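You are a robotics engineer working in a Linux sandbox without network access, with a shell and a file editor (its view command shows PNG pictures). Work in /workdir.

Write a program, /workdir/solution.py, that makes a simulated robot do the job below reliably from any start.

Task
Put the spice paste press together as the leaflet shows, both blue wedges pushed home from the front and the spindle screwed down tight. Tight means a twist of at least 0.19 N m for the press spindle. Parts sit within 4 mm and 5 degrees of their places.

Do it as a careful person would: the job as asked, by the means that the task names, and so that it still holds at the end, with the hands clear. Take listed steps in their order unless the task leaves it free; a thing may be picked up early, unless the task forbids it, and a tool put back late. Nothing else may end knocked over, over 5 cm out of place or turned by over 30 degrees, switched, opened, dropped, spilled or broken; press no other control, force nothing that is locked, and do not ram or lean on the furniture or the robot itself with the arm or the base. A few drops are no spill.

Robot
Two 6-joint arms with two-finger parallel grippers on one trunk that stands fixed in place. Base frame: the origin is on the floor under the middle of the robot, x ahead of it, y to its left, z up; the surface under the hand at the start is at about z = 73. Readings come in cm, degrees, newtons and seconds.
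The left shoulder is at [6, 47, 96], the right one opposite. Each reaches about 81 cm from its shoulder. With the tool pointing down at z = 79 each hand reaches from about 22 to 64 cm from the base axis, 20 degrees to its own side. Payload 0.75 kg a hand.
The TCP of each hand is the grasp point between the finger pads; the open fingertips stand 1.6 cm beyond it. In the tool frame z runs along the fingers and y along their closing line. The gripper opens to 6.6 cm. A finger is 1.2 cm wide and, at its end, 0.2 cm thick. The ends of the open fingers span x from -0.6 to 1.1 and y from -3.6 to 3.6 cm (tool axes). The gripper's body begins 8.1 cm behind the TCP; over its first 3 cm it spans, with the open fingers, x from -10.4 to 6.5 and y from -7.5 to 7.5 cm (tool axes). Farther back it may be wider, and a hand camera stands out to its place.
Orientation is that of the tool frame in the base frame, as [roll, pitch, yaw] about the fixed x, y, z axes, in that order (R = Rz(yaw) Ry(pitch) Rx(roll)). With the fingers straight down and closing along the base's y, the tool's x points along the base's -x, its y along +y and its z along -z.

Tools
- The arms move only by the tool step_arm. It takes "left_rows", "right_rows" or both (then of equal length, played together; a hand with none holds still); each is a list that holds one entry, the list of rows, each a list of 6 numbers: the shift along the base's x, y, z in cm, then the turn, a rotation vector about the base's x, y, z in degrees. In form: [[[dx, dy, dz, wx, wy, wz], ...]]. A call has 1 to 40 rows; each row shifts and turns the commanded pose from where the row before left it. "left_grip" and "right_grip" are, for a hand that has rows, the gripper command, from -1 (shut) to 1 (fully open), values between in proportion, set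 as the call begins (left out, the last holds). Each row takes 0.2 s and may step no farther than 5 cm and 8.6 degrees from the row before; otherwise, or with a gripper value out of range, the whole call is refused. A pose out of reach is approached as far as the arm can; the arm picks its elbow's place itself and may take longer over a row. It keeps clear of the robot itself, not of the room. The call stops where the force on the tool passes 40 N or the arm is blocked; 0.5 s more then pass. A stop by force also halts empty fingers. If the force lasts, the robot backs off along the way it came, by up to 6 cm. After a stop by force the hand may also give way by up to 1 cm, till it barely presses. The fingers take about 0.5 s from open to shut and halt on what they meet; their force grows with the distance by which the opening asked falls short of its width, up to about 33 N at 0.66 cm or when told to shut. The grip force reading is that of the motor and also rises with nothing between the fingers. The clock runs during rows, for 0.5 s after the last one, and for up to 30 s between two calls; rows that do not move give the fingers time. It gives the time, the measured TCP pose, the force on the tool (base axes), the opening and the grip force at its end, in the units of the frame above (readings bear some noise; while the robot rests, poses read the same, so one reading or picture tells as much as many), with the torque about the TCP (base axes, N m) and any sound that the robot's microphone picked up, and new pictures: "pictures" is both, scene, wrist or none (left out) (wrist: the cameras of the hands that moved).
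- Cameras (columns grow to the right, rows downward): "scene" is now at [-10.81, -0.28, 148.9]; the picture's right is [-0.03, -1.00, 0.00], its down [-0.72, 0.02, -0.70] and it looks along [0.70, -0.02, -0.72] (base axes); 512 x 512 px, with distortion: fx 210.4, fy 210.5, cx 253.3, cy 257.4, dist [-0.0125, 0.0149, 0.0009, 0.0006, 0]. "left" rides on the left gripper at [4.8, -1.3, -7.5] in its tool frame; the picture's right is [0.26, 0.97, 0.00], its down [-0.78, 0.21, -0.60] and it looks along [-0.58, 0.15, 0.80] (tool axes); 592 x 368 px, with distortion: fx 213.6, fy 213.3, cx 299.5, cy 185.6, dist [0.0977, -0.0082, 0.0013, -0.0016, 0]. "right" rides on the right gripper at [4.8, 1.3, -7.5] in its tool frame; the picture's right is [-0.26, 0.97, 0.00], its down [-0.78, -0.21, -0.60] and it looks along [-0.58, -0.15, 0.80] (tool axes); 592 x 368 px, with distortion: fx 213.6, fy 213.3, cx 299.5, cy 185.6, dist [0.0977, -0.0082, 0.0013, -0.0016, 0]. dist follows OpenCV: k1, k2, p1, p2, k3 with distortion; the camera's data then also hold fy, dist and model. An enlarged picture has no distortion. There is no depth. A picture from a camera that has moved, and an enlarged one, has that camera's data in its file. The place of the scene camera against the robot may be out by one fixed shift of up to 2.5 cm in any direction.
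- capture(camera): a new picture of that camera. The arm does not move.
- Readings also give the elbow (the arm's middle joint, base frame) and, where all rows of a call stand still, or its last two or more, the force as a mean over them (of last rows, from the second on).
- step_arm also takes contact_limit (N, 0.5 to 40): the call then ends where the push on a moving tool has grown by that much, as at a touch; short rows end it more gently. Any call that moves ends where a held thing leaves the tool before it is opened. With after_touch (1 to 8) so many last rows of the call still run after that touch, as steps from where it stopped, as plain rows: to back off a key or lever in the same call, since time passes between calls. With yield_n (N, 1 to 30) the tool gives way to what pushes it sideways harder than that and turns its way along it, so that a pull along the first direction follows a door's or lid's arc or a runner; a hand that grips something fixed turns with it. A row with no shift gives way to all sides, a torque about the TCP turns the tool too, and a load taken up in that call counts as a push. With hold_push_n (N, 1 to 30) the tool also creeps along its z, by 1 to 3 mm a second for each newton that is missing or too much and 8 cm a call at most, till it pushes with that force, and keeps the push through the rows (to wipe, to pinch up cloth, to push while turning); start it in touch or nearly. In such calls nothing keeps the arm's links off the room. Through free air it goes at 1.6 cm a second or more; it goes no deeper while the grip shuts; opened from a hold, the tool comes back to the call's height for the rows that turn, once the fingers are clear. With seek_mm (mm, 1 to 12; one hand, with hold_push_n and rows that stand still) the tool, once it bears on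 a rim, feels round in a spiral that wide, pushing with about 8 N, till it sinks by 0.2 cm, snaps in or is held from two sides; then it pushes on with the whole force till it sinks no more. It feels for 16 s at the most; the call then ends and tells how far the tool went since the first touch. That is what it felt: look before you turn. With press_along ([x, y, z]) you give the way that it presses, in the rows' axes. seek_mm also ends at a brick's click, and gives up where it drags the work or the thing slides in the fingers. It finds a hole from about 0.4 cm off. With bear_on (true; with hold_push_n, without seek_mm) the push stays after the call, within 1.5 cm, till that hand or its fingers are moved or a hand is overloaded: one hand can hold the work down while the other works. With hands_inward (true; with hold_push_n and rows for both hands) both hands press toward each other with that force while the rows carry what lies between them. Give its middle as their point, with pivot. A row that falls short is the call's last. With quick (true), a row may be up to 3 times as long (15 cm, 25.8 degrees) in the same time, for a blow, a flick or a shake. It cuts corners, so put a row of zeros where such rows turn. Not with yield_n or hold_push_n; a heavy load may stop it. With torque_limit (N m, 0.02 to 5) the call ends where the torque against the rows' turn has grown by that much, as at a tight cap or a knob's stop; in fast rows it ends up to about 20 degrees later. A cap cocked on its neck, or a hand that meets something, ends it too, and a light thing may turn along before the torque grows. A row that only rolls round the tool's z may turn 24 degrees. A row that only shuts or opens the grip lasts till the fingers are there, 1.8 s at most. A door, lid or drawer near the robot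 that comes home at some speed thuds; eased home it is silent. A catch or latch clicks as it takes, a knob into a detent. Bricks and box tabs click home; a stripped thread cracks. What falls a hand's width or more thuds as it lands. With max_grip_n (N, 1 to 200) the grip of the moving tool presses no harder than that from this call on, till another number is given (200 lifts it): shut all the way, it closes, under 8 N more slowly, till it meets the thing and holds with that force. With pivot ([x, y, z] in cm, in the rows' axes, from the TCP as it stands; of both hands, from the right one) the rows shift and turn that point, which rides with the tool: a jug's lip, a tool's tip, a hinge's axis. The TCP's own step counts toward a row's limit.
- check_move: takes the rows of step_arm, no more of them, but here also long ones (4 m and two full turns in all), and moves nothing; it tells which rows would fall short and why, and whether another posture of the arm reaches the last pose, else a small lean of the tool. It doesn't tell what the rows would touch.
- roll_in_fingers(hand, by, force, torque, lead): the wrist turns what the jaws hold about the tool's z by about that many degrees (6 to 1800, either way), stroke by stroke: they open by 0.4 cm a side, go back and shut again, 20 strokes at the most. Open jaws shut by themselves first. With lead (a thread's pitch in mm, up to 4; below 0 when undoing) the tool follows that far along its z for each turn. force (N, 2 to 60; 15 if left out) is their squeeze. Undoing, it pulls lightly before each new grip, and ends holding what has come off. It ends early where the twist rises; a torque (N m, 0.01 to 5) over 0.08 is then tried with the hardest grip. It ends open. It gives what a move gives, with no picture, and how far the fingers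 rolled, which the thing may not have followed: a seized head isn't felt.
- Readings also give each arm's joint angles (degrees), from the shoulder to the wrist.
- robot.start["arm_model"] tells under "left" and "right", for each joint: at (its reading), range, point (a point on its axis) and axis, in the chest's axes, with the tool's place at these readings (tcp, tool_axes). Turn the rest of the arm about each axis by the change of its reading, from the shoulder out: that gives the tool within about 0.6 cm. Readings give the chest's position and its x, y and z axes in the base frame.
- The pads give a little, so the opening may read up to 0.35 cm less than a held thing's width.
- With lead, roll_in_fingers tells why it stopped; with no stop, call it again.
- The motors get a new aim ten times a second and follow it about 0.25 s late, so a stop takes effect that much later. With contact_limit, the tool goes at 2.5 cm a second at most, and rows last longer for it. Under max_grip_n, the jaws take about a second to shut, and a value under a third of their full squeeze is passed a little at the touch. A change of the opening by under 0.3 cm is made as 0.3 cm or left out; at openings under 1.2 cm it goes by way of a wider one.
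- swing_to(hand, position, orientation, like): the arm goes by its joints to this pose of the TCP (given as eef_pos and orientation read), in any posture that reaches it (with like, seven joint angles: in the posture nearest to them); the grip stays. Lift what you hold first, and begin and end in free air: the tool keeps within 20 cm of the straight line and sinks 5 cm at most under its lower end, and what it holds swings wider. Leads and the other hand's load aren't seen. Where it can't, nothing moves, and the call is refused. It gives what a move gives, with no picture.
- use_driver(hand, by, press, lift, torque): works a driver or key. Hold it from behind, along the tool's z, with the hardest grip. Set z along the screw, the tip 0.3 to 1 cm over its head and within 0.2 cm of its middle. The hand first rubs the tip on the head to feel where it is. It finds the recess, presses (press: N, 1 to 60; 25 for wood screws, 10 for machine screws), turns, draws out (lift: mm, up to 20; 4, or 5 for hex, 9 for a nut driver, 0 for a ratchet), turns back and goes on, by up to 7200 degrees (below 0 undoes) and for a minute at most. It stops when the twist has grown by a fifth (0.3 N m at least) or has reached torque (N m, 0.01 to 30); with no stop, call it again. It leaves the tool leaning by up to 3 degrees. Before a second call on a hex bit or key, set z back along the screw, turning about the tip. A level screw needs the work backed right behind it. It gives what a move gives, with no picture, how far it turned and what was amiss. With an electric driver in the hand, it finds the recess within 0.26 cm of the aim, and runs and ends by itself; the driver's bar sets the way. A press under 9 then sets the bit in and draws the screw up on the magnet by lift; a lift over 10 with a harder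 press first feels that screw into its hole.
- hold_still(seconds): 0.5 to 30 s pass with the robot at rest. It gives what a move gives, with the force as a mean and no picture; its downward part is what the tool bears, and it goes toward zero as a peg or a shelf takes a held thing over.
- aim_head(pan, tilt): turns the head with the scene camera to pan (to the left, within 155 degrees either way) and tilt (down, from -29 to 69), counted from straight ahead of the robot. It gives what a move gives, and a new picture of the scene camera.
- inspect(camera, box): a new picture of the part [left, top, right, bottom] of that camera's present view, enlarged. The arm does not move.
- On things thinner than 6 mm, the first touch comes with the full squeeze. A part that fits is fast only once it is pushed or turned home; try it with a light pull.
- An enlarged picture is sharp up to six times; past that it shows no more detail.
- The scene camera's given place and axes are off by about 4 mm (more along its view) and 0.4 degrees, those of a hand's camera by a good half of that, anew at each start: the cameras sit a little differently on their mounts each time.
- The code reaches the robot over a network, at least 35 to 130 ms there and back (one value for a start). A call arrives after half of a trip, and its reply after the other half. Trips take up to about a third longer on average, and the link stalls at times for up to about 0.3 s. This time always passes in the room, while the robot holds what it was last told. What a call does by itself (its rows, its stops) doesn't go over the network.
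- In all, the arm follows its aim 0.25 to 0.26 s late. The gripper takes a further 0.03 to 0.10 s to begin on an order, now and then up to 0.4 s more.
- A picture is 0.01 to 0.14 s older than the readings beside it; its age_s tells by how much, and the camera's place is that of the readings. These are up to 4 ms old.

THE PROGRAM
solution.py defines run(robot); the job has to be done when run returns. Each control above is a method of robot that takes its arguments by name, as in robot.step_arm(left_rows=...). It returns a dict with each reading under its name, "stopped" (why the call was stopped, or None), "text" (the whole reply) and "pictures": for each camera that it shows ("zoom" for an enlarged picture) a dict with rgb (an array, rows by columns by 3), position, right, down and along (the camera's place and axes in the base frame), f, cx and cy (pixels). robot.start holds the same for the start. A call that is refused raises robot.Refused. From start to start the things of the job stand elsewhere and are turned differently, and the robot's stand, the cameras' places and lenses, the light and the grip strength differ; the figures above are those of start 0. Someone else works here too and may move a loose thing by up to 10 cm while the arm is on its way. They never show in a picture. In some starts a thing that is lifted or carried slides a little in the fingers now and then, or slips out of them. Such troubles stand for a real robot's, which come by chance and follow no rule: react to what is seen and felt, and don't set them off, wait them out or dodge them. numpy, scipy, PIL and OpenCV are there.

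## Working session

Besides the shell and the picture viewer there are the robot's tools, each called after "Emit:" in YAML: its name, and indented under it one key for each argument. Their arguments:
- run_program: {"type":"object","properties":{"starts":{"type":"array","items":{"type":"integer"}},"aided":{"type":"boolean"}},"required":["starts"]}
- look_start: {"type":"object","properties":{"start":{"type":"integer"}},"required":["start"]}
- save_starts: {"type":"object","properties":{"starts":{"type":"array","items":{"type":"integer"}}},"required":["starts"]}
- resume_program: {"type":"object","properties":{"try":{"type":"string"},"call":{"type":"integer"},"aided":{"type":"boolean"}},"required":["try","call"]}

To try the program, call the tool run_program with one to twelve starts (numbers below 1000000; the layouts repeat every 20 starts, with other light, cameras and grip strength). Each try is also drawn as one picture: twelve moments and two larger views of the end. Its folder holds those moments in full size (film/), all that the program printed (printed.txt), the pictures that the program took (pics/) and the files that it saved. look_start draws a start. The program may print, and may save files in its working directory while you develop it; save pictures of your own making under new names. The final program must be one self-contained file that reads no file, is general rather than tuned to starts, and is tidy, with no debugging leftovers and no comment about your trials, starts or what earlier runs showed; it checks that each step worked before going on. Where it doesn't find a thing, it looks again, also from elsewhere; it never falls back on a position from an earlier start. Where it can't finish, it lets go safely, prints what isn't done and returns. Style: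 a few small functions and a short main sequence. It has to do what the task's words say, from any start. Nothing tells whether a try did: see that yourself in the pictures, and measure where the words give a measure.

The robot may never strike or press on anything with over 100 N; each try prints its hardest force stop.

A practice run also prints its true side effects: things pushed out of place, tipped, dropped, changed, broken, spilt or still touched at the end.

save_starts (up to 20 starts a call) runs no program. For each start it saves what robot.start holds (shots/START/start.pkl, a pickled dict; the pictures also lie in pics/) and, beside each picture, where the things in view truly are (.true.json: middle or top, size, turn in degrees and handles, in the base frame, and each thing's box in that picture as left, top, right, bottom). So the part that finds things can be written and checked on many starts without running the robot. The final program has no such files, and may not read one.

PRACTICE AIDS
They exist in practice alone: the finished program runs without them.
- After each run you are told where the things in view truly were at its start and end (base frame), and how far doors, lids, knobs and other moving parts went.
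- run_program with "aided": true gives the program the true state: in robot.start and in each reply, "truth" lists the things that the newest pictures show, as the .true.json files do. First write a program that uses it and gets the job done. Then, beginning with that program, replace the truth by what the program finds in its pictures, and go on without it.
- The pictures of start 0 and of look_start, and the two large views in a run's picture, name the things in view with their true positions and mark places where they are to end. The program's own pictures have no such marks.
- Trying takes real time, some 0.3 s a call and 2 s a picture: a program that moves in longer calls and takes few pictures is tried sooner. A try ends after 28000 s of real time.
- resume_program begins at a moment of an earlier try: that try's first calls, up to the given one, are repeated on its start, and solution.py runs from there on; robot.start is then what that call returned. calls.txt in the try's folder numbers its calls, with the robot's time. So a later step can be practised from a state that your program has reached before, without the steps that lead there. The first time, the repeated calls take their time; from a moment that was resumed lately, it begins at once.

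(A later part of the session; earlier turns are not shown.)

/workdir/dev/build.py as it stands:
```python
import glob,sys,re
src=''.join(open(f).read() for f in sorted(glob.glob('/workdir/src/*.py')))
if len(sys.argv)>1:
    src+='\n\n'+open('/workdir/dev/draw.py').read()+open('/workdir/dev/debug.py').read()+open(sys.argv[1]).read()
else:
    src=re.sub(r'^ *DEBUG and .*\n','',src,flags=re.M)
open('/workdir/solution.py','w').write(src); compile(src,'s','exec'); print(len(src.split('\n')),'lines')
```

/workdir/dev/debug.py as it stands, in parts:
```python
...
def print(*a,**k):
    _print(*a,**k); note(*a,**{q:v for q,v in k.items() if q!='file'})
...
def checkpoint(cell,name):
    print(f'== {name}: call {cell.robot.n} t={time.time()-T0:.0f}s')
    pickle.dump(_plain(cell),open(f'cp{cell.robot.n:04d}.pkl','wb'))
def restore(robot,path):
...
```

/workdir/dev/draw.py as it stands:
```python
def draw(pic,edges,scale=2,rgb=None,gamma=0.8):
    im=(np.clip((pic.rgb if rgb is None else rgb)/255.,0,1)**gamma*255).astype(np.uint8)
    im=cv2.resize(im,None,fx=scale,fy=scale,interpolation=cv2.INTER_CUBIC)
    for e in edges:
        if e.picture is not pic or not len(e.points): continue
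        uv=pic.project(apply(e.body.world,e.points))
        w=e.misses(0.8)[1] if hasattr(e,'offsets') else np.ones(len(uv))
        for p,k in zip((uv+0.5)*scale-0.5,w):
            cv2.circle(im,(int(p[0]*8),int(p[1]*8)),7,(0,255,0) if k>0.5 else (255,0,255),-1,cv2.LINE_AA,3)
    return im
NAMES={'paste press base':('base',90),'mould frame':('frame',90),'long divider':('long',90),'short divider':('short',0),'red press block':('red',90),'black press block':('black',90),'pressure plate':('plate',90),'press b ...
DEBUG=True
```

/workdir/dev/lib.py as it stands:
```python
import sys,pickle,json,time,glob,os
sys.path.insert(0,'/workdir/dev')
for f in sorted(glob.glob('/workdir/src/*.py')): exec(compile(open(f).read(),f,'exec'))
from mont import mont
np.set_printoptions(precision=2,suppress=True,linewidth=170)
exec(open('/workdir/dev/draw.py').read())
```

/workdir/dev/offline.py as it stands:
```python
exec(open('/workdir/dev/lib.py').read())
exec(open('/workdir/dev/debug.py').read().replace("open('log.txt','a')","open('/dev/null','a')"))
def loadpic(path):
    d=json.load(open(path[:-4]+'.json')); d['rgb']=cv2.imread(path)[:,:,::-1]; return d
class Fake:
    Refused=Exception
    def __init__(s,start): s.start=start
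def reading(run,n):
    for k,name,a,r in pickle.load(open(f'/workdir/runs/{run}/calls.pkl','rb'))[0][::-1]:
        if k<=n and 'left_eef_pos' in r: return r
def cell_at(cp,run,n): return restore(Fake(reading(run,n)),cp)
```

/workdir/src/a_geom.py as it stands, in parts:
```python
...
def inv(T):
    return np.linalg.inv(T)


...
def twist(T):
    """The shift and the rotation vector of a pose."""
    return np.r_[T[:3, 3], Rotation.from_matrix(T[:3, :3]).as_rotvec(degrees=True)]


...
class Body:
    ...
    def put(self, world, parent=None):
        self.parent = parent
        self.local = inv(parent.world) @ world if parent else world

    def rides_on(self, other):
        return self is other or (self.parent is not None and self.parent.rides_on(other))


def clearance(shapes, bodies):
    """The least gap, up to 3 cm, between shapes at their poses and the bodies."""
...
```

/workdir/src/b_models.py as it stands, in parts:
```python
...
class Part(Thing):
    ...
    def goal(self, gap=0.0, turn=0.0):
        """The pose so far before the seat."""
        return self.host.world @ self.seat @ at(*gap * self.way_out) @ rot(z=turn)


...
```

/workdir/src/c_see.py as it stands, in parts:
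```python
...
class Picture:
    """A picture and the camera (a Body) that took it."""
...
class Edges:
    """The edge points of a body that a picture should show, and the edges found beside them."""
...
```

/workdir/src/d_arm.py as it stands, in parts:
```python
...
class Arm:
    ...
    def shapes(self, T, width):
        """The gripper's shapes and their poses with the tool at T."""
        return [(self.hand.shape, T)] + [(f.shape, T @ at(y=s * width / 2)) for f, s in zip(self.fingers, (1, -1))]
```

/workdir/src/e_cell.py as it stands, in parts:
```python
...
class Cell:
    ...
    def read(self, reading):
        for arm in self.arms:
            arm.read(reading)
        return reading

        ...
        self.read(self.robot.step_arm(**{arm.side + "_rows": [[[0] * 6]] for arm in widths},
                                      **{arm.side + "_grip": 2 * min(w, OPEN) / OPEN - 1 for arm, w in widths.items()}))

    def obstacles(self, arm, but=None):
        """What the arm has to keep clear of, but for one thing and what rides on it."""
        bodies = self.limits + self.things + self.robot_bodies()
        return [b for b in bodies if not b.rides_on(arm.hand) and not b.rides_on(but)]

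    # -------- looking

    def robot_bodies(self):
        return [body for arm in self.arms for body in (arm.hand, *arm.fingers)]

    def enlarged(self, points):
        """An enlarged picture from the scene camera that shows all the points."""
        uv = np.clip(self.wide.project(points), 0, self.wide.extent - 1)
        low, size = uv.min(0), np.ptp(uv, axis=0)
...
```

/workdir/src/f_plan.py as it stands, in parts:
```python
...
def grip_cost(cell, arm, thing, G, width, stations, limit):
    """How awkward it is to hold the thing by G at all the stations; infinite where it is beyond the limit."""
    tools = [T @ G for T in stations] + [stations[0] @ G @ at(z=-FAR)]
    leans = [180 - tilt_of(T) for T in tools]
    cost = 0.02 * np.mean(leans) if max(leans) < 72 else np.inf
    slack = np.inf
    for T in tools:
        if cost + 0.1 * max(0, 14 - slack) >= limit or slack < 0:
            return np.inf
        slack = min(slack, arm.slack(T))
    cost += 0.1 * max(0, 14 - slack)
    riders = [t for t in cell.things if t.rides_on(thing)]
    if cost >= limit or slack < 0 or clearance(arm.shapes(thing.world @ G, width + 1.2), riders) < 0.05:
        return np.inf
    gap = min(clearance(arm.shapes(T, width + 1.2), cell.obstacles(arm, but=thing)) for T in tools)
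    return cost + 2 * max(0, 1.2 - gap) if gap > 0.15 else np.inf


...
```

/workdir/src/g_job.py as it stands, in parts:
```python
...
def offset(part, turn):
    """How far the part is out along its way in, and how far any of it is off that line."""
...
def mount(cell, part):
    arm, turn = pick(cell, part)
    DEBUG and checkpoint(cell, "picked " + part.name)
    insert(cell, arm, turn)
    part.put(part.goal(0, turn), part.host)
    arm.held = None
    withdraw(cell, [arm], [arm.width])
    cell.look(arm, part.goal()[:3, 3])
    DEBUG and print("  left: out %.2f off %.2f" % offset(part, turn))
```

Emit:
resume_program:
  try: "017_start0"
  call: 114

```text
start 0: the program ran to its end; ended at 298 s after 142 calls; force stops 0; side effects: none; picture: runs/018_start0/film.png
truly, at the start (base frame, cm): paste press base middle [52.0, 2.0, 80.7], turned -90.0 degrees; mould frame middle [64.2, 37.5, 75.5], turned -90.0 degrees; long divider middle [54.5, 37.5, 75.5], turned -90.0 degrees; short divider middle [48.8, 37.5, 75.5], turned -90.0 degrees; red press block middle [48.4, -17.4, 76.1], turned 2.0 degrees; red press block middle [49.0, -32.2, 76.1], turned 2.0 degrees; black press block middle [48.7, -24.8, 76.1], turned 2.0 degrees; black press block middle [49.3, -39.6, 76.1], turned 2.0 degrees; pressure plate middle [66.0, -27.7, 74.9], turned -88.0 degrees; press beam middle [57.5, -28.1, 74.9], turned -88.0 degrees; locking wedge middle [51.9, 25.0, 74.7], turned -90.0 degrees; locking wedge middle [51.9, 19.8, 74.7], turned -90.0 degrees; press spindle middle [64.5, 22.0, 77.9], turned -90.0 degrees; parts board middle [58.0, 31.5, 75.4], turned -90.0 degrees; parts board middle [57.5, -28.1, 73.4], turned -88.0 degrees
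truly, at the end (base frame, cm): paste press base middle [32.7, 2.9, 80.7], turned -88.0 degrees; mould frame middle [32.6, 3.0, 78.2], turned 92.0 degrees; long divider middle [32.6, 3.0, 78.2], turned -87.0 degrees; short divider middle [32.7, 2.9, 78.2], turned -177.0 degrees; red press block middle [48.4, -17.4, 76.1], turned 2.0 degrees; red press block middle [49.0, -32.2, 76.1], turned 2.0 degrees; black press block middle [48.7, -24.8, 76.1], turned 2.0 degrees; black press block middle [49.3, -39.6, 76.1], turned 2.0 degrees; pressure plate middle [66.0, -27.7, 74.9], turned -88.0 degrees; press beam middle [57.5, -28.1, 74.9], turned -88.0 degrees; locking wedge middle [51.9, 25.0, 74.7], turned -90.0 degrees; locking wedge middle [51.9, 19.8, 74.7], turned -90.0 degrees; press spindle middle [64.5, 22.0, 77.9], turned -90.0 degrees; parts board middle [58.0, 31.5, 75.4], turned -90.0 degrees; parts board middle [57.5, -28.1, 73.4], turned -88.0 degrees
grip long divider left at [0.   2.75 3.8 ] x [ 0. -1.  0.] z [ 0.  0. -1.] turn 0 cost 0.70
closed 0.29 0.4
== picked long divider: call 124 t=162s
  peck: out 3.04 off 0.08 [-0.04  0.06  3.04  0.71  0.28  0.1 ]
  home: out 0.07 off 0.09 [ 0.01 -0.08  0.07  0.07  0.29 -0.12]
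  left: out 0.02 off 0.05
== mounted long divider: call 176 t=244s
grip short divider left at [2.45 0.   3.8 ] x [-1.  0.  0.] z [ 0.  0. -1.] turn 180 cost 0.75
closed 0.28 0.4
== picked short divider: call 185 t=262s
  peck: out 3.10 off 0.19 [ 0.14 -0.11  3.1  -0.63 -0.41 -0.36]
  peck: out 1.95 off 0.10 [0.02 0.07 1.95 0.55 0.17 0.37]
  home: out 0.07 off 0.27 [-0.19  0.18  0.07  4.31  0.24 -0.21]
  left: out -0.00 off 0.05
== mounted short divider: call 256 t=379s
Traceback (most recent call last):
  File "solution.py", line 1212, in run
    try: main(robot,spy)
         ~~~~^^^^^^^^^^^
  File "solution.py", line 1221, in run
    mount(cell,part); checkpoint(cell,'mounted '+part.name)
    ~~~~~^^^^^^^^^^^
  File "solution.py", line 1122, in mount
    arm, turn = pick(cell, part)
                ~~~~^^^^^^^^^^^^
  File "solution.py", line 1060, in pick
    arm, G, width, turn = choose_grip(cell, part, cell.arms, ways)
                          ~~~~~~~~~~~^^^^^^^^^^^^^^^^^^^^^^^^^^^^^
  File "solution.py", line 954, in choose_grip
    raise Failed(f"no way was found to hold the {thing.name}")
<run_path>.Failed: no way was found to hold the red block
real time 380
```

```bash
cd /workdir; python3 - <<'E'
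p='src/f_plan.py'; s=open(p).read()
s=s.replace("gap = min(clearance(arm.shapes(T, width + 1.2), cell.obstacles(arm, but=thing)) for T in tools)",
"others = [body for body in cell.limits + cell.things if body not in riders]\n    gap = min(clearance(arm.shapes(T, width + 1.2), others) for T in tools)")
open(p,'w').write(s)
p='src/e_cell.py'; s=open(p).read()
old=s[s.index("    def obstacles"):s.index("    # -------- looking")]
s=s.replace(old,'''    def obstacles(self, arm):
        return [body for body in self.limits + self.things + self.robot_bodies() if not body.rides_on(arm.hand)]

''')
open(p,'w').write(s)
E
cat > dev/t2.py <<'E'
@guarded
def run(robot,spy):
    cell=spy[0]=restore(robot,'/workdir/runs/018_start0/cp0256.pkl')
    for part in cell.parts[3:9]:
        mount(cell,part); checkpoint(cell,'mounted '+part.name)
E
python3 dev/build.py dev/t2.py; grep -A40 "picked short" runs/018_start0/log.txt | cut -c1-200
```

```text
1221 lines
== picked short divider: call 185 t=262s
    look@189 l [0.79/906 held 0.68/56] [0.77/1985 held 0.75/57] d[-0.04 -0.06  0.12  0.08 -0.03  0.13] s[0.28 0.61] grasp[ 0.01  0.04 -0.09  0.46  0.49 -0.22]
    look@193 l [0.79/934 held 0.70/56] [0.77/2005 held 0.75/60] d[ 0.03 -0.01 -0.02 -0.05 -0.06  0.02] s[0.08 0.19] grasp[ 0.01  0.04 -0.12  0.48  0.75 -0.23]
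  align 5.90: out 6.08 off 0.06 [-0.02  0.05  0.18  0.2   0.12 -0.05]
    look@200 l [0.79/835 held 0.68/56] [0.77/1976 held 0.74/57] d[-0.01  0.    0.02  0.03  0.07  0.02] s[0.09 0.23] grasp[ 0.01  0.03 -0.14  0.44  0.85 -0.23]
  align 4.60: out 4.51 off 0.19 [ 0.03 -0.16 -0.09 -0.28  0.07  0.3 ]
    look@207 l [0.80/746 held 0.69/55] [0.78/1903 held 0.75/55] d[ 0.02 -0.01 -0.    0.   -0.01 -0.02] s[0.07 0.17] grasp[ 0.    0.03 -0.16  0.42  0.9  -0.25]
  align 3.75: out 3.78 off 0.19 [ 0.05 -0.18  0.03 -0.15 -0.12 -0.07]
    look@214 l [0.80/774 held 0.68/56] [0.78/1907 held 0.77/57] d[-0.03  0.    0.01 -0.02 -0.02  0.02] s[0.06 0.15] grasp[ 0.01  0.02 -0.18  0.36  1.06 -0.25]
  align 3.75: out 3.95 off 0.04 [ 0.03 -0.02  0.2   0.02  0.31 -0.07]
    look@217 l [0.79/686 held 0.70/54] [0.77/1868 held 0.75/54] d[ 0.01  0.    0.01  0.05 -0.07  0.04] s[0.09 0.22] grasp[-0.01  0.02 -0.19  0.26  1.   -0.12]
  peck: out 3.10 off 0.19 [ 0.14 -0.11  3.1  -0.63 -0.41 -0.36]
    look@224 l [0.80/736 held 0.69/54] [0.77/1896 held 0.75/59] d[-0.   -0.   -0.01 -0.07 -0.01 -0.01] s[0.08 0.21] grasp[ 0.01  0.01 -0.2   0.24  1.12 -0.21]
  align 3.75: out 3.70 off 0.15 [ 0.02  0.12 -0.05  0.44  0.27  0.3 ]
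    look@231 l [0.79/751 held 0.69/54] [0.77/1899 held 0.77/60] d[-0.01  0.01  0.02  0.02 -0.   -0.02] s[0.06 0.16] grasp[ 0.01  0.01 -0.21  0.25  1.16 -0.21]
  align 3.75: out 3.94 off 0.17 [-0.15 -0.05  0.19 -0.11  0.37  0.43]
    look@238 l [0.79/755 held 0.68/54] [0.77/1907 held 0.77/57] d[ 0.02 -0.   -0.01 -0.01  0.01  0.  ] s[0.06 0.15] grasp[ 0.01  0.01 -0.21  0.23  1.17 -0.22]
  align 3.75: out 3.96 off 0.08 [-0.06  0.03  0.21 -0.07  0.49  0.24]
    look@245 l [0.80/762 held 0.69/54] [0.77/1902 held 0.75/53] d[ 0.   -0.02  0.01  0.04  0.03  0.01] s[0.07 0.17] grasp[ 0.02  0.01 -0.22  0.25  1.18 -0.23]
  align 3.75: out 3.77 off 0.17 [ 0.12  0.12  0.02  0.16 -0.26 -0.1 ]
    look@248 l [0.80/613 held 0.74/55] [0.78/1864 held 0.76/49] d[ 0.01 -0.   -0.06  0.01 -0.08  0.07] s[0.09 0.21] grasp[ 0.01  0.02 -0.23  0.13  1.21 -0.25]
  peck: out 1.95 off 0.10 [0.02 0.07 1.95 0.55 0.17 0.37]
    look@251 l [0.79/488 held 0.63/45] [0.76/1732 held 0.57/42] d[-0.02 -0.03  0.06  0.11 -0.04  0.01] s[0.1  0.24] grasp[ 0.27 -0.06 -0.3  -4.34  1.41  0.33]
  home: out 0.07 off 0.27 [-0.19  0.18  0.07  4.31  0.24 -0.21]
    look@256 l [0.77/654] [0.78/1926] d[ 0.01 -0.01 -0.   -0.19 -0.13 -0.01] s[0.14 0.33]
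  left: out -0.00 off 0.05
== mounted short divider: call 256 t=379s
real time 380
```

Emit:
resume_program:
  try: "018_start0"
  call: 256

```text
start 0: the program ran to its end; ended at 679 s after 356 calls; force stops 0; side effects: none; picture: runs/019_start0/film.png
truly, at the start (base frame, cm): paste press base middle [52.0, 2.0, 80.7], turned -90.0 degrees; mould frame middle [64.2, 37.5, 75.5], turned -90.0 degrees; long divider middle [54.5, 37.5, 75.5], turned -90.0 degrees; short divider middle [48.8, 37.5, 75.5], turned -90.0 degrees; red press block middle [48.4, -17.4, 76.1], turned 2.0 degrees; red press block middle [49.0, -32.2, 76.1], turned 2.0 degrees; black press block middle [48.7, -24.8, 76.1], turned 2.0 degrees; black press block middle [49.3, -39.6, 76.1], turned 2.0 degrees; pressure plate middle [66.0, -27.7, 74.9], turned -88.0 degrees; press beam middle [57.5, -28.1, 74.9], turned -88.0 degrees; locking wedge middle [51.9, 25.0, 74.7], turned -90.0 degrees; locking wedge middle [51.9, 19.8, 74.7], turned -90.0 degrees; press spindle middle [64.5, 22.0, 77.9], turned -90.0 degrees; parts board middle [58.0, 31.5, 75.4], turned -90.0 degrees; parts board middle [57.5, -28.1, 73.4], turned -88.0 degrees
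truly, at the end (base frame, cm): paste press base middle [32.7, 2.9, 80.7], turned -88.0 degrees; mould frame middle [32.7, 3.0, 78.2], turned 93.0 degrees; short divider middle [32.6, 2.9, 78.2], turned -177.0 degrees; red press block middle [30.5, -0.7, 78.8], turned 93.0 degrees; red press block middle [35.2, -0.5, 78.8], turned -87.0 degrees; black press block middle [34.9, 6.6, 78.8], turned 93.0 degrees; black press block middle [30.2, 6.2, 78.8], turned -87.0 degrees; pressure plate middle [32.8, 2.9, 82.2], turned -87.0 degrees; press beam middle [32.6, 2.8, 85.3], turned 92.0 degrees; locking wedge middle [51.9, 25.0, 74.7], turned -90.0 degrees; locking wedge middle [51.9, 19.8, 74.7], turned -90.0 degrees; press spindle middle [64.5, 22.0, 77.9], turned -90.0 degrees; parts board middle [58.0, 31.5, 75.4], turned -90.0 degrees; parts board middle [57.5, -28.1, 73.4], turned -88.0 degrees
truly, parts that move: second towel arm turns from 0 (shut) to 122 (open) degrees: 77 at the start, 77 to 77 on the way, 77 at the end; lowest towel arm turns from 0 (shut) to 122 (open) degrees: 42 at the start, 42 to 42 on the way, 42 at the end
grip red block right at [ 0.   -0.35  4.6 ] x [0. 1. 0.] z [ 0.  0. -1.] turn 0 cost 1.39
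closed 1.09 1.2
== picked red block: call 272 t=224s
  peck: out 2.33 off 0.03 [ 0.02  0.01  2.33 -0.82 -0.17  0.13]
  home: out 0.28 off 0.11 [-0.03 -0.1   0.28 -1.44  0.27  0.19]
  left: out 0.04 off 0.17
== mounted red block: call 325 t=306s
grip red block right at [ 0.   -0.35  4.6 ] x [0. 1. 0.] z [ 0.  0. -1.] turn 180 cost 1.44
closed 1.09 1.2
== picked red block: call 337 t=325s
  peck: out 3.39 off 0.19 [ 0.12  0.14  3.39  1.55 -0.39 -0.05]
  peck: out 2.56 off 0.14 [-0.12 -0.08  2.56 -0.47  0.43 -0.02]
  home: out 0.64 off 0.20 [ 0.18 -0.08  0.64 -4.51 -0.47  0.14]
  left: out 0.06 off 0.14
== mounted red block: call 383 t=404s
grip black block right at [ 0.   -0.35  4.55] x [0.   0.99 0.13] z [ 0.    0.13 -0.99] turn 180 cost 1.74
closed 1.09 1.2
== picked black block: call 395 t=424s
  peck: out 2.77 off 0.17 [ 0.12 -0.1   2.77 -0.38  0.5  -0.17]
  home: out 0.14 off 0.10 [-0.05 -0.09  0.14 -0.07 -0.36  0.06]
  left: out 0.02 off 0.12
== mounted black block: call 444 t=505s
grip black block right at [ 0.   -0.34  4.69] x [ 0.    0.97 -0.26] z [ 0.   -0.26 -0.97] turn 0 cost 1.94
closed 1.09 1.2
== picked black block: call 456 t=523s
  peck: out 2.05 off 0.22 [ 0.    0.2   2.05 -3.34  2.96 -0.3 ]
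  home: out 0.31 off 0.20 [-0.09 -0.17  0.31 -1.34 -0.49  0.07]
  left: out 0.00 off 0.10
== mounted black block: call 497 t=588s
grip pressure plate right at [-0.3   0.    2.68] x [0.87 0.   0.5 ] z [ 0.5   0.   -0.87] turn 0 cost 0.99
closed 2.49 2.6
== picked pressure plate: call 510 t=605s
  peck: out 1.73 off 0.15 [-0.09 -0.12  1.73 -0.5  -0.51 -0.05]
  home: out 0.17 off 0.09 [ 0.05  0.01  0.17 -0.09 -0.9   0.22]
  left: out 0.08 off 0.12
== mounted pressure plate: call 564 t=667s
grip beam right at [0.   0.35 2.3 ] x [ 0. -1.  0.] z [ 0.  0. -1.] turn 180 cost 1.56
closed 3.97 4.0
== picked beam: call 577 t=683s
  peck: out 3.39 off 0.13 [ 0.12  0.    3.39 -0.45 -0.33 -0.04]
  home: out 0.05 off 0.16 [ 0.09  0.07  0.05 -0.49  0.4   0.24]
  left: out 0.01 off 0.11
== mounted beam: call 612 t=734s
real time 734
```

```bash
cd /workdir; python3 - <<'E'
p='src/g_job.py'; s=open(p).read()
s=s.replace("part.put(part.goal(0, turn), part.host)","part.put(part.goal(), part.host)").replace('''"  left: out %.2f off %.2f" % offset(part, turn))''','''"  left: out %.2f off %.2f" % offset(part, 0))''')
open(p,'w').write(s)
E
cat > dev/t2.py <<'E'
@guarded
def run(robot,spy):
    cell=spy[0]=restore(robot,'/workdir/runs/019_start0/cp0612.pkl')
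    for part in cell.parts[9:11]:
        mount(cell,part); checkpoint(cell,'mounted '+part.name)
E
python3 dev/build.py dev/t2.py
```

```text
1221 lines
```

Emit:
resume_program:
  try: "019_start0"
  call: 612

```text
start 0: the program ran to its end; ended at 851 s after 166 calls; force stops 0; side effects: none; picture: runs/020_start0/film.png
truly, at the start (base frame, cm): paste press base middle [52.0, 2.0, 80.7], turned -90.0 degrees; mould frame middle [64.2, 37.5, 75.5], turned -90.0 degrees; long divider middle [54.5, 37.5, 75.5], turned -90.0 degrees; short divider middle [48.8, 37.5, 75.5], turned -90.0 degrees; red press block middle [48.4, -17.4, 76.1], turned 2.0 degrees; red press block middle [49.0, -32.2, 76.1], turned 2.0 degrees; black press block middle [48.7, -24.8, 76.1], turned 2.0 degrees; black press block middle [49.3, -39.6, 76.1], turned 2.0 degrees; pressure plate middle [66.0, -27.7, 74.9], turned -88.0 degrees; press beam middle [57.5, -28.1, 74.9], turned -88.0 degrees; locking wedge middle [51.9, 25.0, 74.7], turned -90.0 degrees; locking wedge middle [51.9, 19.8, 74.7], turned -90.0 degrees; press spindle middle [64.5, 22.0, 77.9], turned -90.0 degrees; parts board middle [58.0, 31.5, 75.4], turned -90.0 degrees; parts board middle [57.5, -28.1, 73.4], turned -88.0 degrees
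truly, at the end (base frame, cm): paste press base middle [38.4, 3.2, 80.7], turned -73.0 degrees; mould frame middle [38.3, 3.2, 78.2], turned 107.0 degrees; long divider middle [38.3, 3.2, 78.2], turned -73.0 degrees; short divider middle [38.3, 3.2, 78.2], turned -163.0 degrees; red press block middle [37.0, -0.7, 78.8], turned 107.0 degrees; black press block middle [35.1, 5.7, 78.8], turned -73.0 degrees; pressure plate middle [37.8, 3.1, 84.5], turned -73.0 degrees; press beam middle [38.4, 3.2, 87.1], turned 107.0 degrees; locking wedge middle [20.6, 18.6, 73.7], turned -22.0 degrees; locking wedge middle [28.2, -10.4, 73.7], turned -153.0 degrees; press spindle middle [64.5, 22.0, 77.9], turned -90.0 degrees; parts board middle [58.0, 31.5, 75.4], turned -90.0 degrees
truly, parts that move: second towel arm turns from 0 (shut) to 122 (open) degrees: 77 at the start, 77 to 77 on the way, 77 at the end
grip wedge left at [-1.68  0.    2.33] x [-0.92  0.   -0.38] z [ 0.38  0.   -0.92] turn 0 cost 2.15
closed 1.28 1.4
== picked wedge: call 623 t=436s
  peck: out 4.74 off 0.61 [-4.74  0.52 -0.42  0.87  1.12 -3.06]
  peck: out 2.70 off 0.22 [-2.7   0.14  0.16 -0.05 -0.34  0.04]
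  home: out -0.32 off 0.27 [ 0.32  0.22  0.16 -0.43 -0.09 -0.34]
  left: out 0.00 off 0.00
== mounted wedge: call 705 t=615s
grip wedge left at [-1.65  0.    2.2 ] x [-1.  0.  0.] z [ 0.  0. -1.] turn 0 cost 1.60
closed 1.29 1.4
== picked wedge: call 716 t=632s
  peck: out 4.03 off 0.84 [-4.04  0.19 -0.76  1.49  1.13 -0.33]
  peck: out 3.11 off 0.37 [-3.11  0.22 -0.26  0.41  0.52  0.25]
  home: out 0.67 off 0.55 [-0.67  0.06 -0.48  0.81  1.4   0.08]
  left: out 0.00 off 0.00
== mounted wedge: call 778 t=768s
real time 768
```

```bash
cd /workdir/runs/020_start0; sed -n 1,44p log.txt | cut -c1-190; cat > /workdir/dev/m.py <<'E'
import cv2,sys,numpy as np
ims=[cv2.imread(f'/workdir/runs/{sys.argv[1]}/look{int(n):04d}.jpg') for n in sys.argv[2:]]
w=max(i.shape[1] for i in ims)
cv2.imwrite('/tmp/a.jpg',np.vstack([np.pad(i,((0,0),(0,w-i.shape[1]),(0,0))) for i in ims]))
E
ls look* | tr '\n' ' '
```

```text
grip wedge left at [-1.68  0.    2.33] x [-0.92  0.   -0.38] z [ 0.38  0.   -0.92] turn 0 cost 2.15
    look@616 l [0.75/652] d[ 0.21  0.03 -0.11 -0.08  0.02  0.05] s[0.27 0.62]
    look@619 l [0.75/482] d[-0.03  0.01 -0.09  0.44  0.33 -0.1 ] s[0.16 0.37]
closed 1.28 1.4
    look@623 l [0.76/319 held 0.61/23] d[ 0.03 -0.05  0.05 -0.28 -0.39  0.17] s[0.11 0.3 ] grasp[ 0.04  0.02 -0.05 -0.07  0.67  0.05]
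== picked wedge: call 623 t=436s
    look@628 l [0.75/704 held 0.60/23] [0.54/656 held 0.12/1] d[ 0.05  0.02  0.01 -0.08  0.09  0.1 ] s[0.3  0.61] grasp[ 0.06  0.01 -0.09 -0.05  1.22  0.  ]
    look@631 l [0.74/741 held 0.62/23] [0.51/653 held 0.00/0] d[-0.    0.01  0.02 -0.05 -0.06 -0.02] s[0.08 0.19] grasp[ 0.07 -0.   -0.13 -0.05  1.58 -0.03]
  align 7.30: out 7.29 off 0.14 [ 0.01  0.1  -0.07 -0.11  0.35  0.13]
    look@634 l [0.69/947 held 0.63/23] [0.61/766 held 0.21/2] d[ 0.   -0.01  0.02  0.03 -0.07  0.  ] s[0.11 0.27] grasp[ 0.07 -0.01 -0.15 -0.06  1.83 -0.09]
  align 5.00: out 4.97 off 0.09 [ 0.03  0.07 -0.01  0.33  0.11  0.25]
    look@641 l [0.70/968 held 0.64/23] [0.63/788 held 0.29/3] d[ 0.01  0.02  0.01 -0.04 -0.01  0.03] s[0.08 0.19] grasp[ 0.08 -0.02 -0.16 -0.09  1.97 -0.14]
  align 4.15: out 4.96 off 0.15 [-0.81 -0.07 -0.04  0.03  0.41 -1.45]
    look@648 l [0.44/1049 held 0.64/23] [0.40/808 held 0.26/3] d[-0.09 -0.02 -0.12 -0.05  0.19  0.17] s[0.09 0.22] grasp[ 0.09 -0.02 -0.19 -0.13  2.16 -0.15]
  align 4.15: out 3.81 off 0.28 [ 0.34  0.04  0.27 -0.4  -0.11  0.57]
    look@655 l [0.44/1041 held 0.64/23] [0.38/831 held 0.10/3] d[-0.02  0.12 -0.14 -0.03 -0.02  0.22] s[0.11 0.26] grasp[ 0.09 -0.02 -0.2  -0.16  2.22 -0.18]
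  align 4.15: out 3.80 off 0.41 [ 0.35  0.04  0.39 -0.12 -0.13  0.53]
    look@662 l [0.44/992 held 0.64/23] [0.37/793 held 0.19/2] d[-0.02  0.09 -0.11 -0.09 -0.02  0.2 ] s[0.13 0.31] grasp[ 0.09 -0.02 -0.21 -0.18  2.27 -0.2 ]
  align 4.15: out 4.11 off 0.45 [ 0.04  0.18 -0.41  0.44  0.06 -0.01]
    look@665 l [0.64/977 held 0.64/23] [0.37/862 held 0.06/3] d[ 0.4   0.15 -0.21  0.25  0.37  0.64] s[0.15 0.36] grasp[ 0.09 -0.02 -0.21 -0.2   2.29 -0.22]
  peck: out 4.74 off 0.61 [-4.74  0.52 -0.42  0.87  1.12 -3.06]
    look@672 l [0.68/1020 held 0.64/22] [0.58/800 held 0.22/2] d[-0.34 -0.15  0.18 -0.21 -0.41 -0.48] s[0.13 0.31] grasp[ 0.09 -0.03 -0.23 -0.26  2.49 -0.26]
  align 4.15: out 4.81 off 0.10 [-0.66 -0.06  0.05  0.12  0.21 -0.49]
    look@679 l [0.64/1078 held 0.64/23] [0.57/810 held 0.22/2] d[ 0.01 -0.01 -0.04 -0.01  0.12  0.02] s[0.07 0.17] grasp[ 0.1  -0.02 -0.24 -0.32  2.65 -0.27]
  align 4.15: out 4.60 off 0.15 [-0.45  0.21  0.   -0.17  0.28 -1.32]
    look@686 l [0.63/1065 held 0.64/22] [0.58/811 held 0.12/1] d[-0.02 -0.02 -0.02 -0.01 -0.1   0.08] s[0.12 0.29] grasp[ 0.11 -0.03 -0.25 -0.37  2.8  -0.33]
  align 4.15: out 4.52 off 0.24 [-0.37  0.31 -0.07  0.16 -0.07 -1.5 ]
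    look@693 l [0.65/1053 held 0.64/23] [0.58/824 held 0.00/0] d[-0.01 -0.01 -0.03  0.16  0.14  0.08] s[0.13 0.31] grasp[ 0.13 -0.02 -0.27 -0.44  3.02 -0.3 ]
  align 4.15: out 4.59 off 0.18 [-0.44  0.19 -0.1   0.18  0.51 -1.21]
    look@696 l [0.34/1073 held 0.64/23] [0.30/990 held 0.00/0] d[ 0.13 -0.    0.24  0.09 -0.13 -0.09] s[0.12 0.3 ] grasp[ 0.13 -0.02 -0.28 -0.47  3.17 -0.33]
  peck: out 2.70 off 0.22 [-2.7   0.14  0.16 -0.05 -0.34  0.04]
    look@699 l [0.32/645 held 0.68/26] [0.27/1092 held 0.42/8] d[-0.08 -0.09  0.18  0.23 -0.03  0.37] s[0.16 0.39] grasp[ 0.17 -0.01 -0.3  -0.5   3.45 -0.27]
  home: out -0.32 off 0.27 [ 0.32  0.22  0.16 -0.43 -0.09 -0.34]
    look@705 l [0.26/825] [0.28/1223] d[ 0.05  0.38 -0.49  0.11  0.77 -0.19] s[0.21 0.48]
  left: out 0.00 off 0.00
== mounted wedge: call 705 t=615s
grip wedge left at [-1.65  0.    2.2 ] x [-1.  0.  0.] z [ 0.  0. -1.] turn 0 cost 1.60
    look@709 l [0.74/471] d[-0.04  0.01 -0.05 -0.05 -0.1  -0.08] s[0.27 0.62]
    look@712 l [0.77/470] d[-0.    0.    0.03  0.07 -0.1   0.13] s[0.15 0.34]
closed 1.29 1.4
    look@716 l [0.74/301 held 0.59/13] d[-0.01 -0.01 -0.03 -0.11  0.11 -0.02] s[0.1  0.24] grasp[-0.12 -0.   -0.11 -0.12  2.07  0.01]
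== picked wedge: call 716 t=632s
    look@721 l [0.30/343 held 0.59/13] [0.24/851 held 0.00/0] d[ 0.9  -0.65  0.37  0.49  0.75  1.28] s[0.25 0.61] grasp[-0.11 -0.01 -0.11 -0.11  2.15  0.  ]
    look@724 l [0.25/341 held 0.59/13] [0.25/871 held 0.00/0] d[ 0.57  0.12  0.09 -0.17  1.25  1.1 ] s[0.25 0.61] grasp[-0.11 -0.01 -0.11 -0.1   2.16  0.  ]
look0616.jpg look0619.jpg look0623.jpg look0628.jpg look0631.jpg look0634.jpg look0641.jpg look0648.jpg look0655.jpg look0662.jpg look0665.jpg look0672.jpg look0679.jpg look0686.jpg look0693.jpg look0696.jpg look0699.jpg look0705.jpg look0709.jpg look0712.jpg look0716.jpg look0721.jpg look0724.jpg look0731.jpg look0738.jpg look0745.jpg look0752.jpg look0759.jpg look0762.jpg look0767.jpg look0770.jpg look0773.jpg look0778.jpg 
```

```bash
cd /workdir; python3 dev/m.py 020_start0 631 634 641
```

```text
(no output)
```

View /tmp/a.jpg

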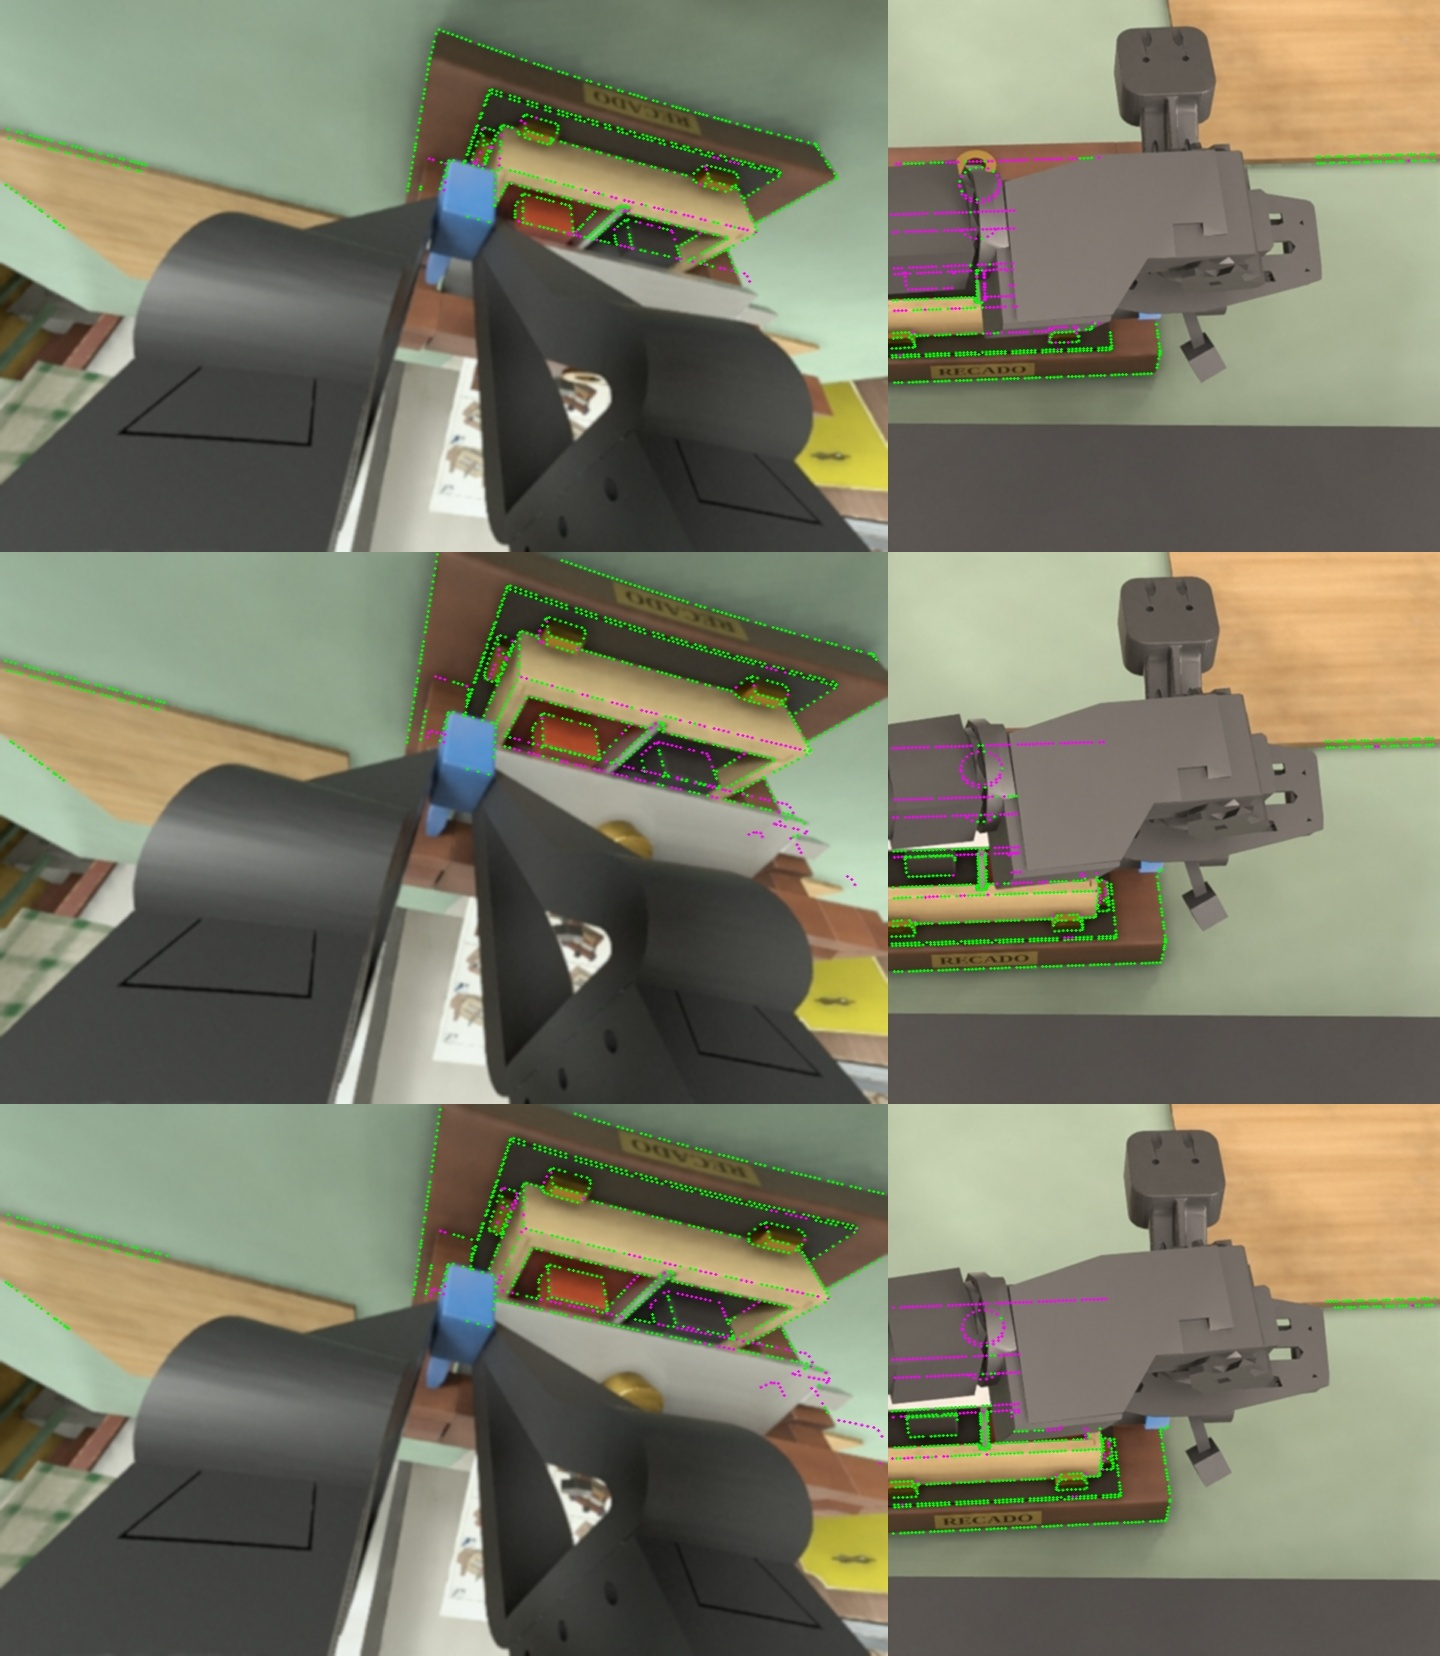

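```bash
cd /workdir; cat >> dev/offline.py <<'E'
def pic_of(run,n,kind):
    """the picture that call n took"""
    calls=[l.split() for l in open(f'/workdir/runs/{run}/calls.txt')]
    names={'left':'capture','right':'capture','zoom':'inspect'}
    later=sum(1 for c in calls if c[3]==names[kind] and int(c[0])>n)
    fs=sorted([f for f in glob.glob(f'/workdir/runs/{run}/pics/*.png') if (('zoom' in f)==(kind=='zoom')) and 'scene' not in f],key=lambda f:int(os.path.basename(f).split('_')[0]))
    return loadpic(fs[-1-later])
E
cat > /tmp/r.py <<'E'
exec(open('dev/offline.py').read())
R='020_start0'
cell=cell_at(f'runs/{R}/cp0623.pkl',R,641)
arm=cell.arms[0]
C=pickle.load(open(f'runs/{R}/calls.pkl','rb'))[1]
ims=[]
for k,n in ((3,627),(6,640)):
    arm.hand.local=C[k][3]
    p=Picture(pic_of(R,n,'left'),arm.camera)
    E=[Edges(p,t,cell.things,2) for t in cell.things]
    ims.append(draw(p,E,4.5,gamma=0.6)[4*110:4*330+200,4*250:4*250+800])
    print(twist(inv(cell.base.world)@arm.held.world))
cv2.imwrite('/tmp/a.jpg',np.hstack(ims)[:,:,::-1])
E
python3 /tmp/r.py
```

```text
[-7.13 -9.85 13.02 -0.04  0.4   0.2 ]
[ -4.41 -10.16  13.11   0.07  -0.89  -0.77]
```

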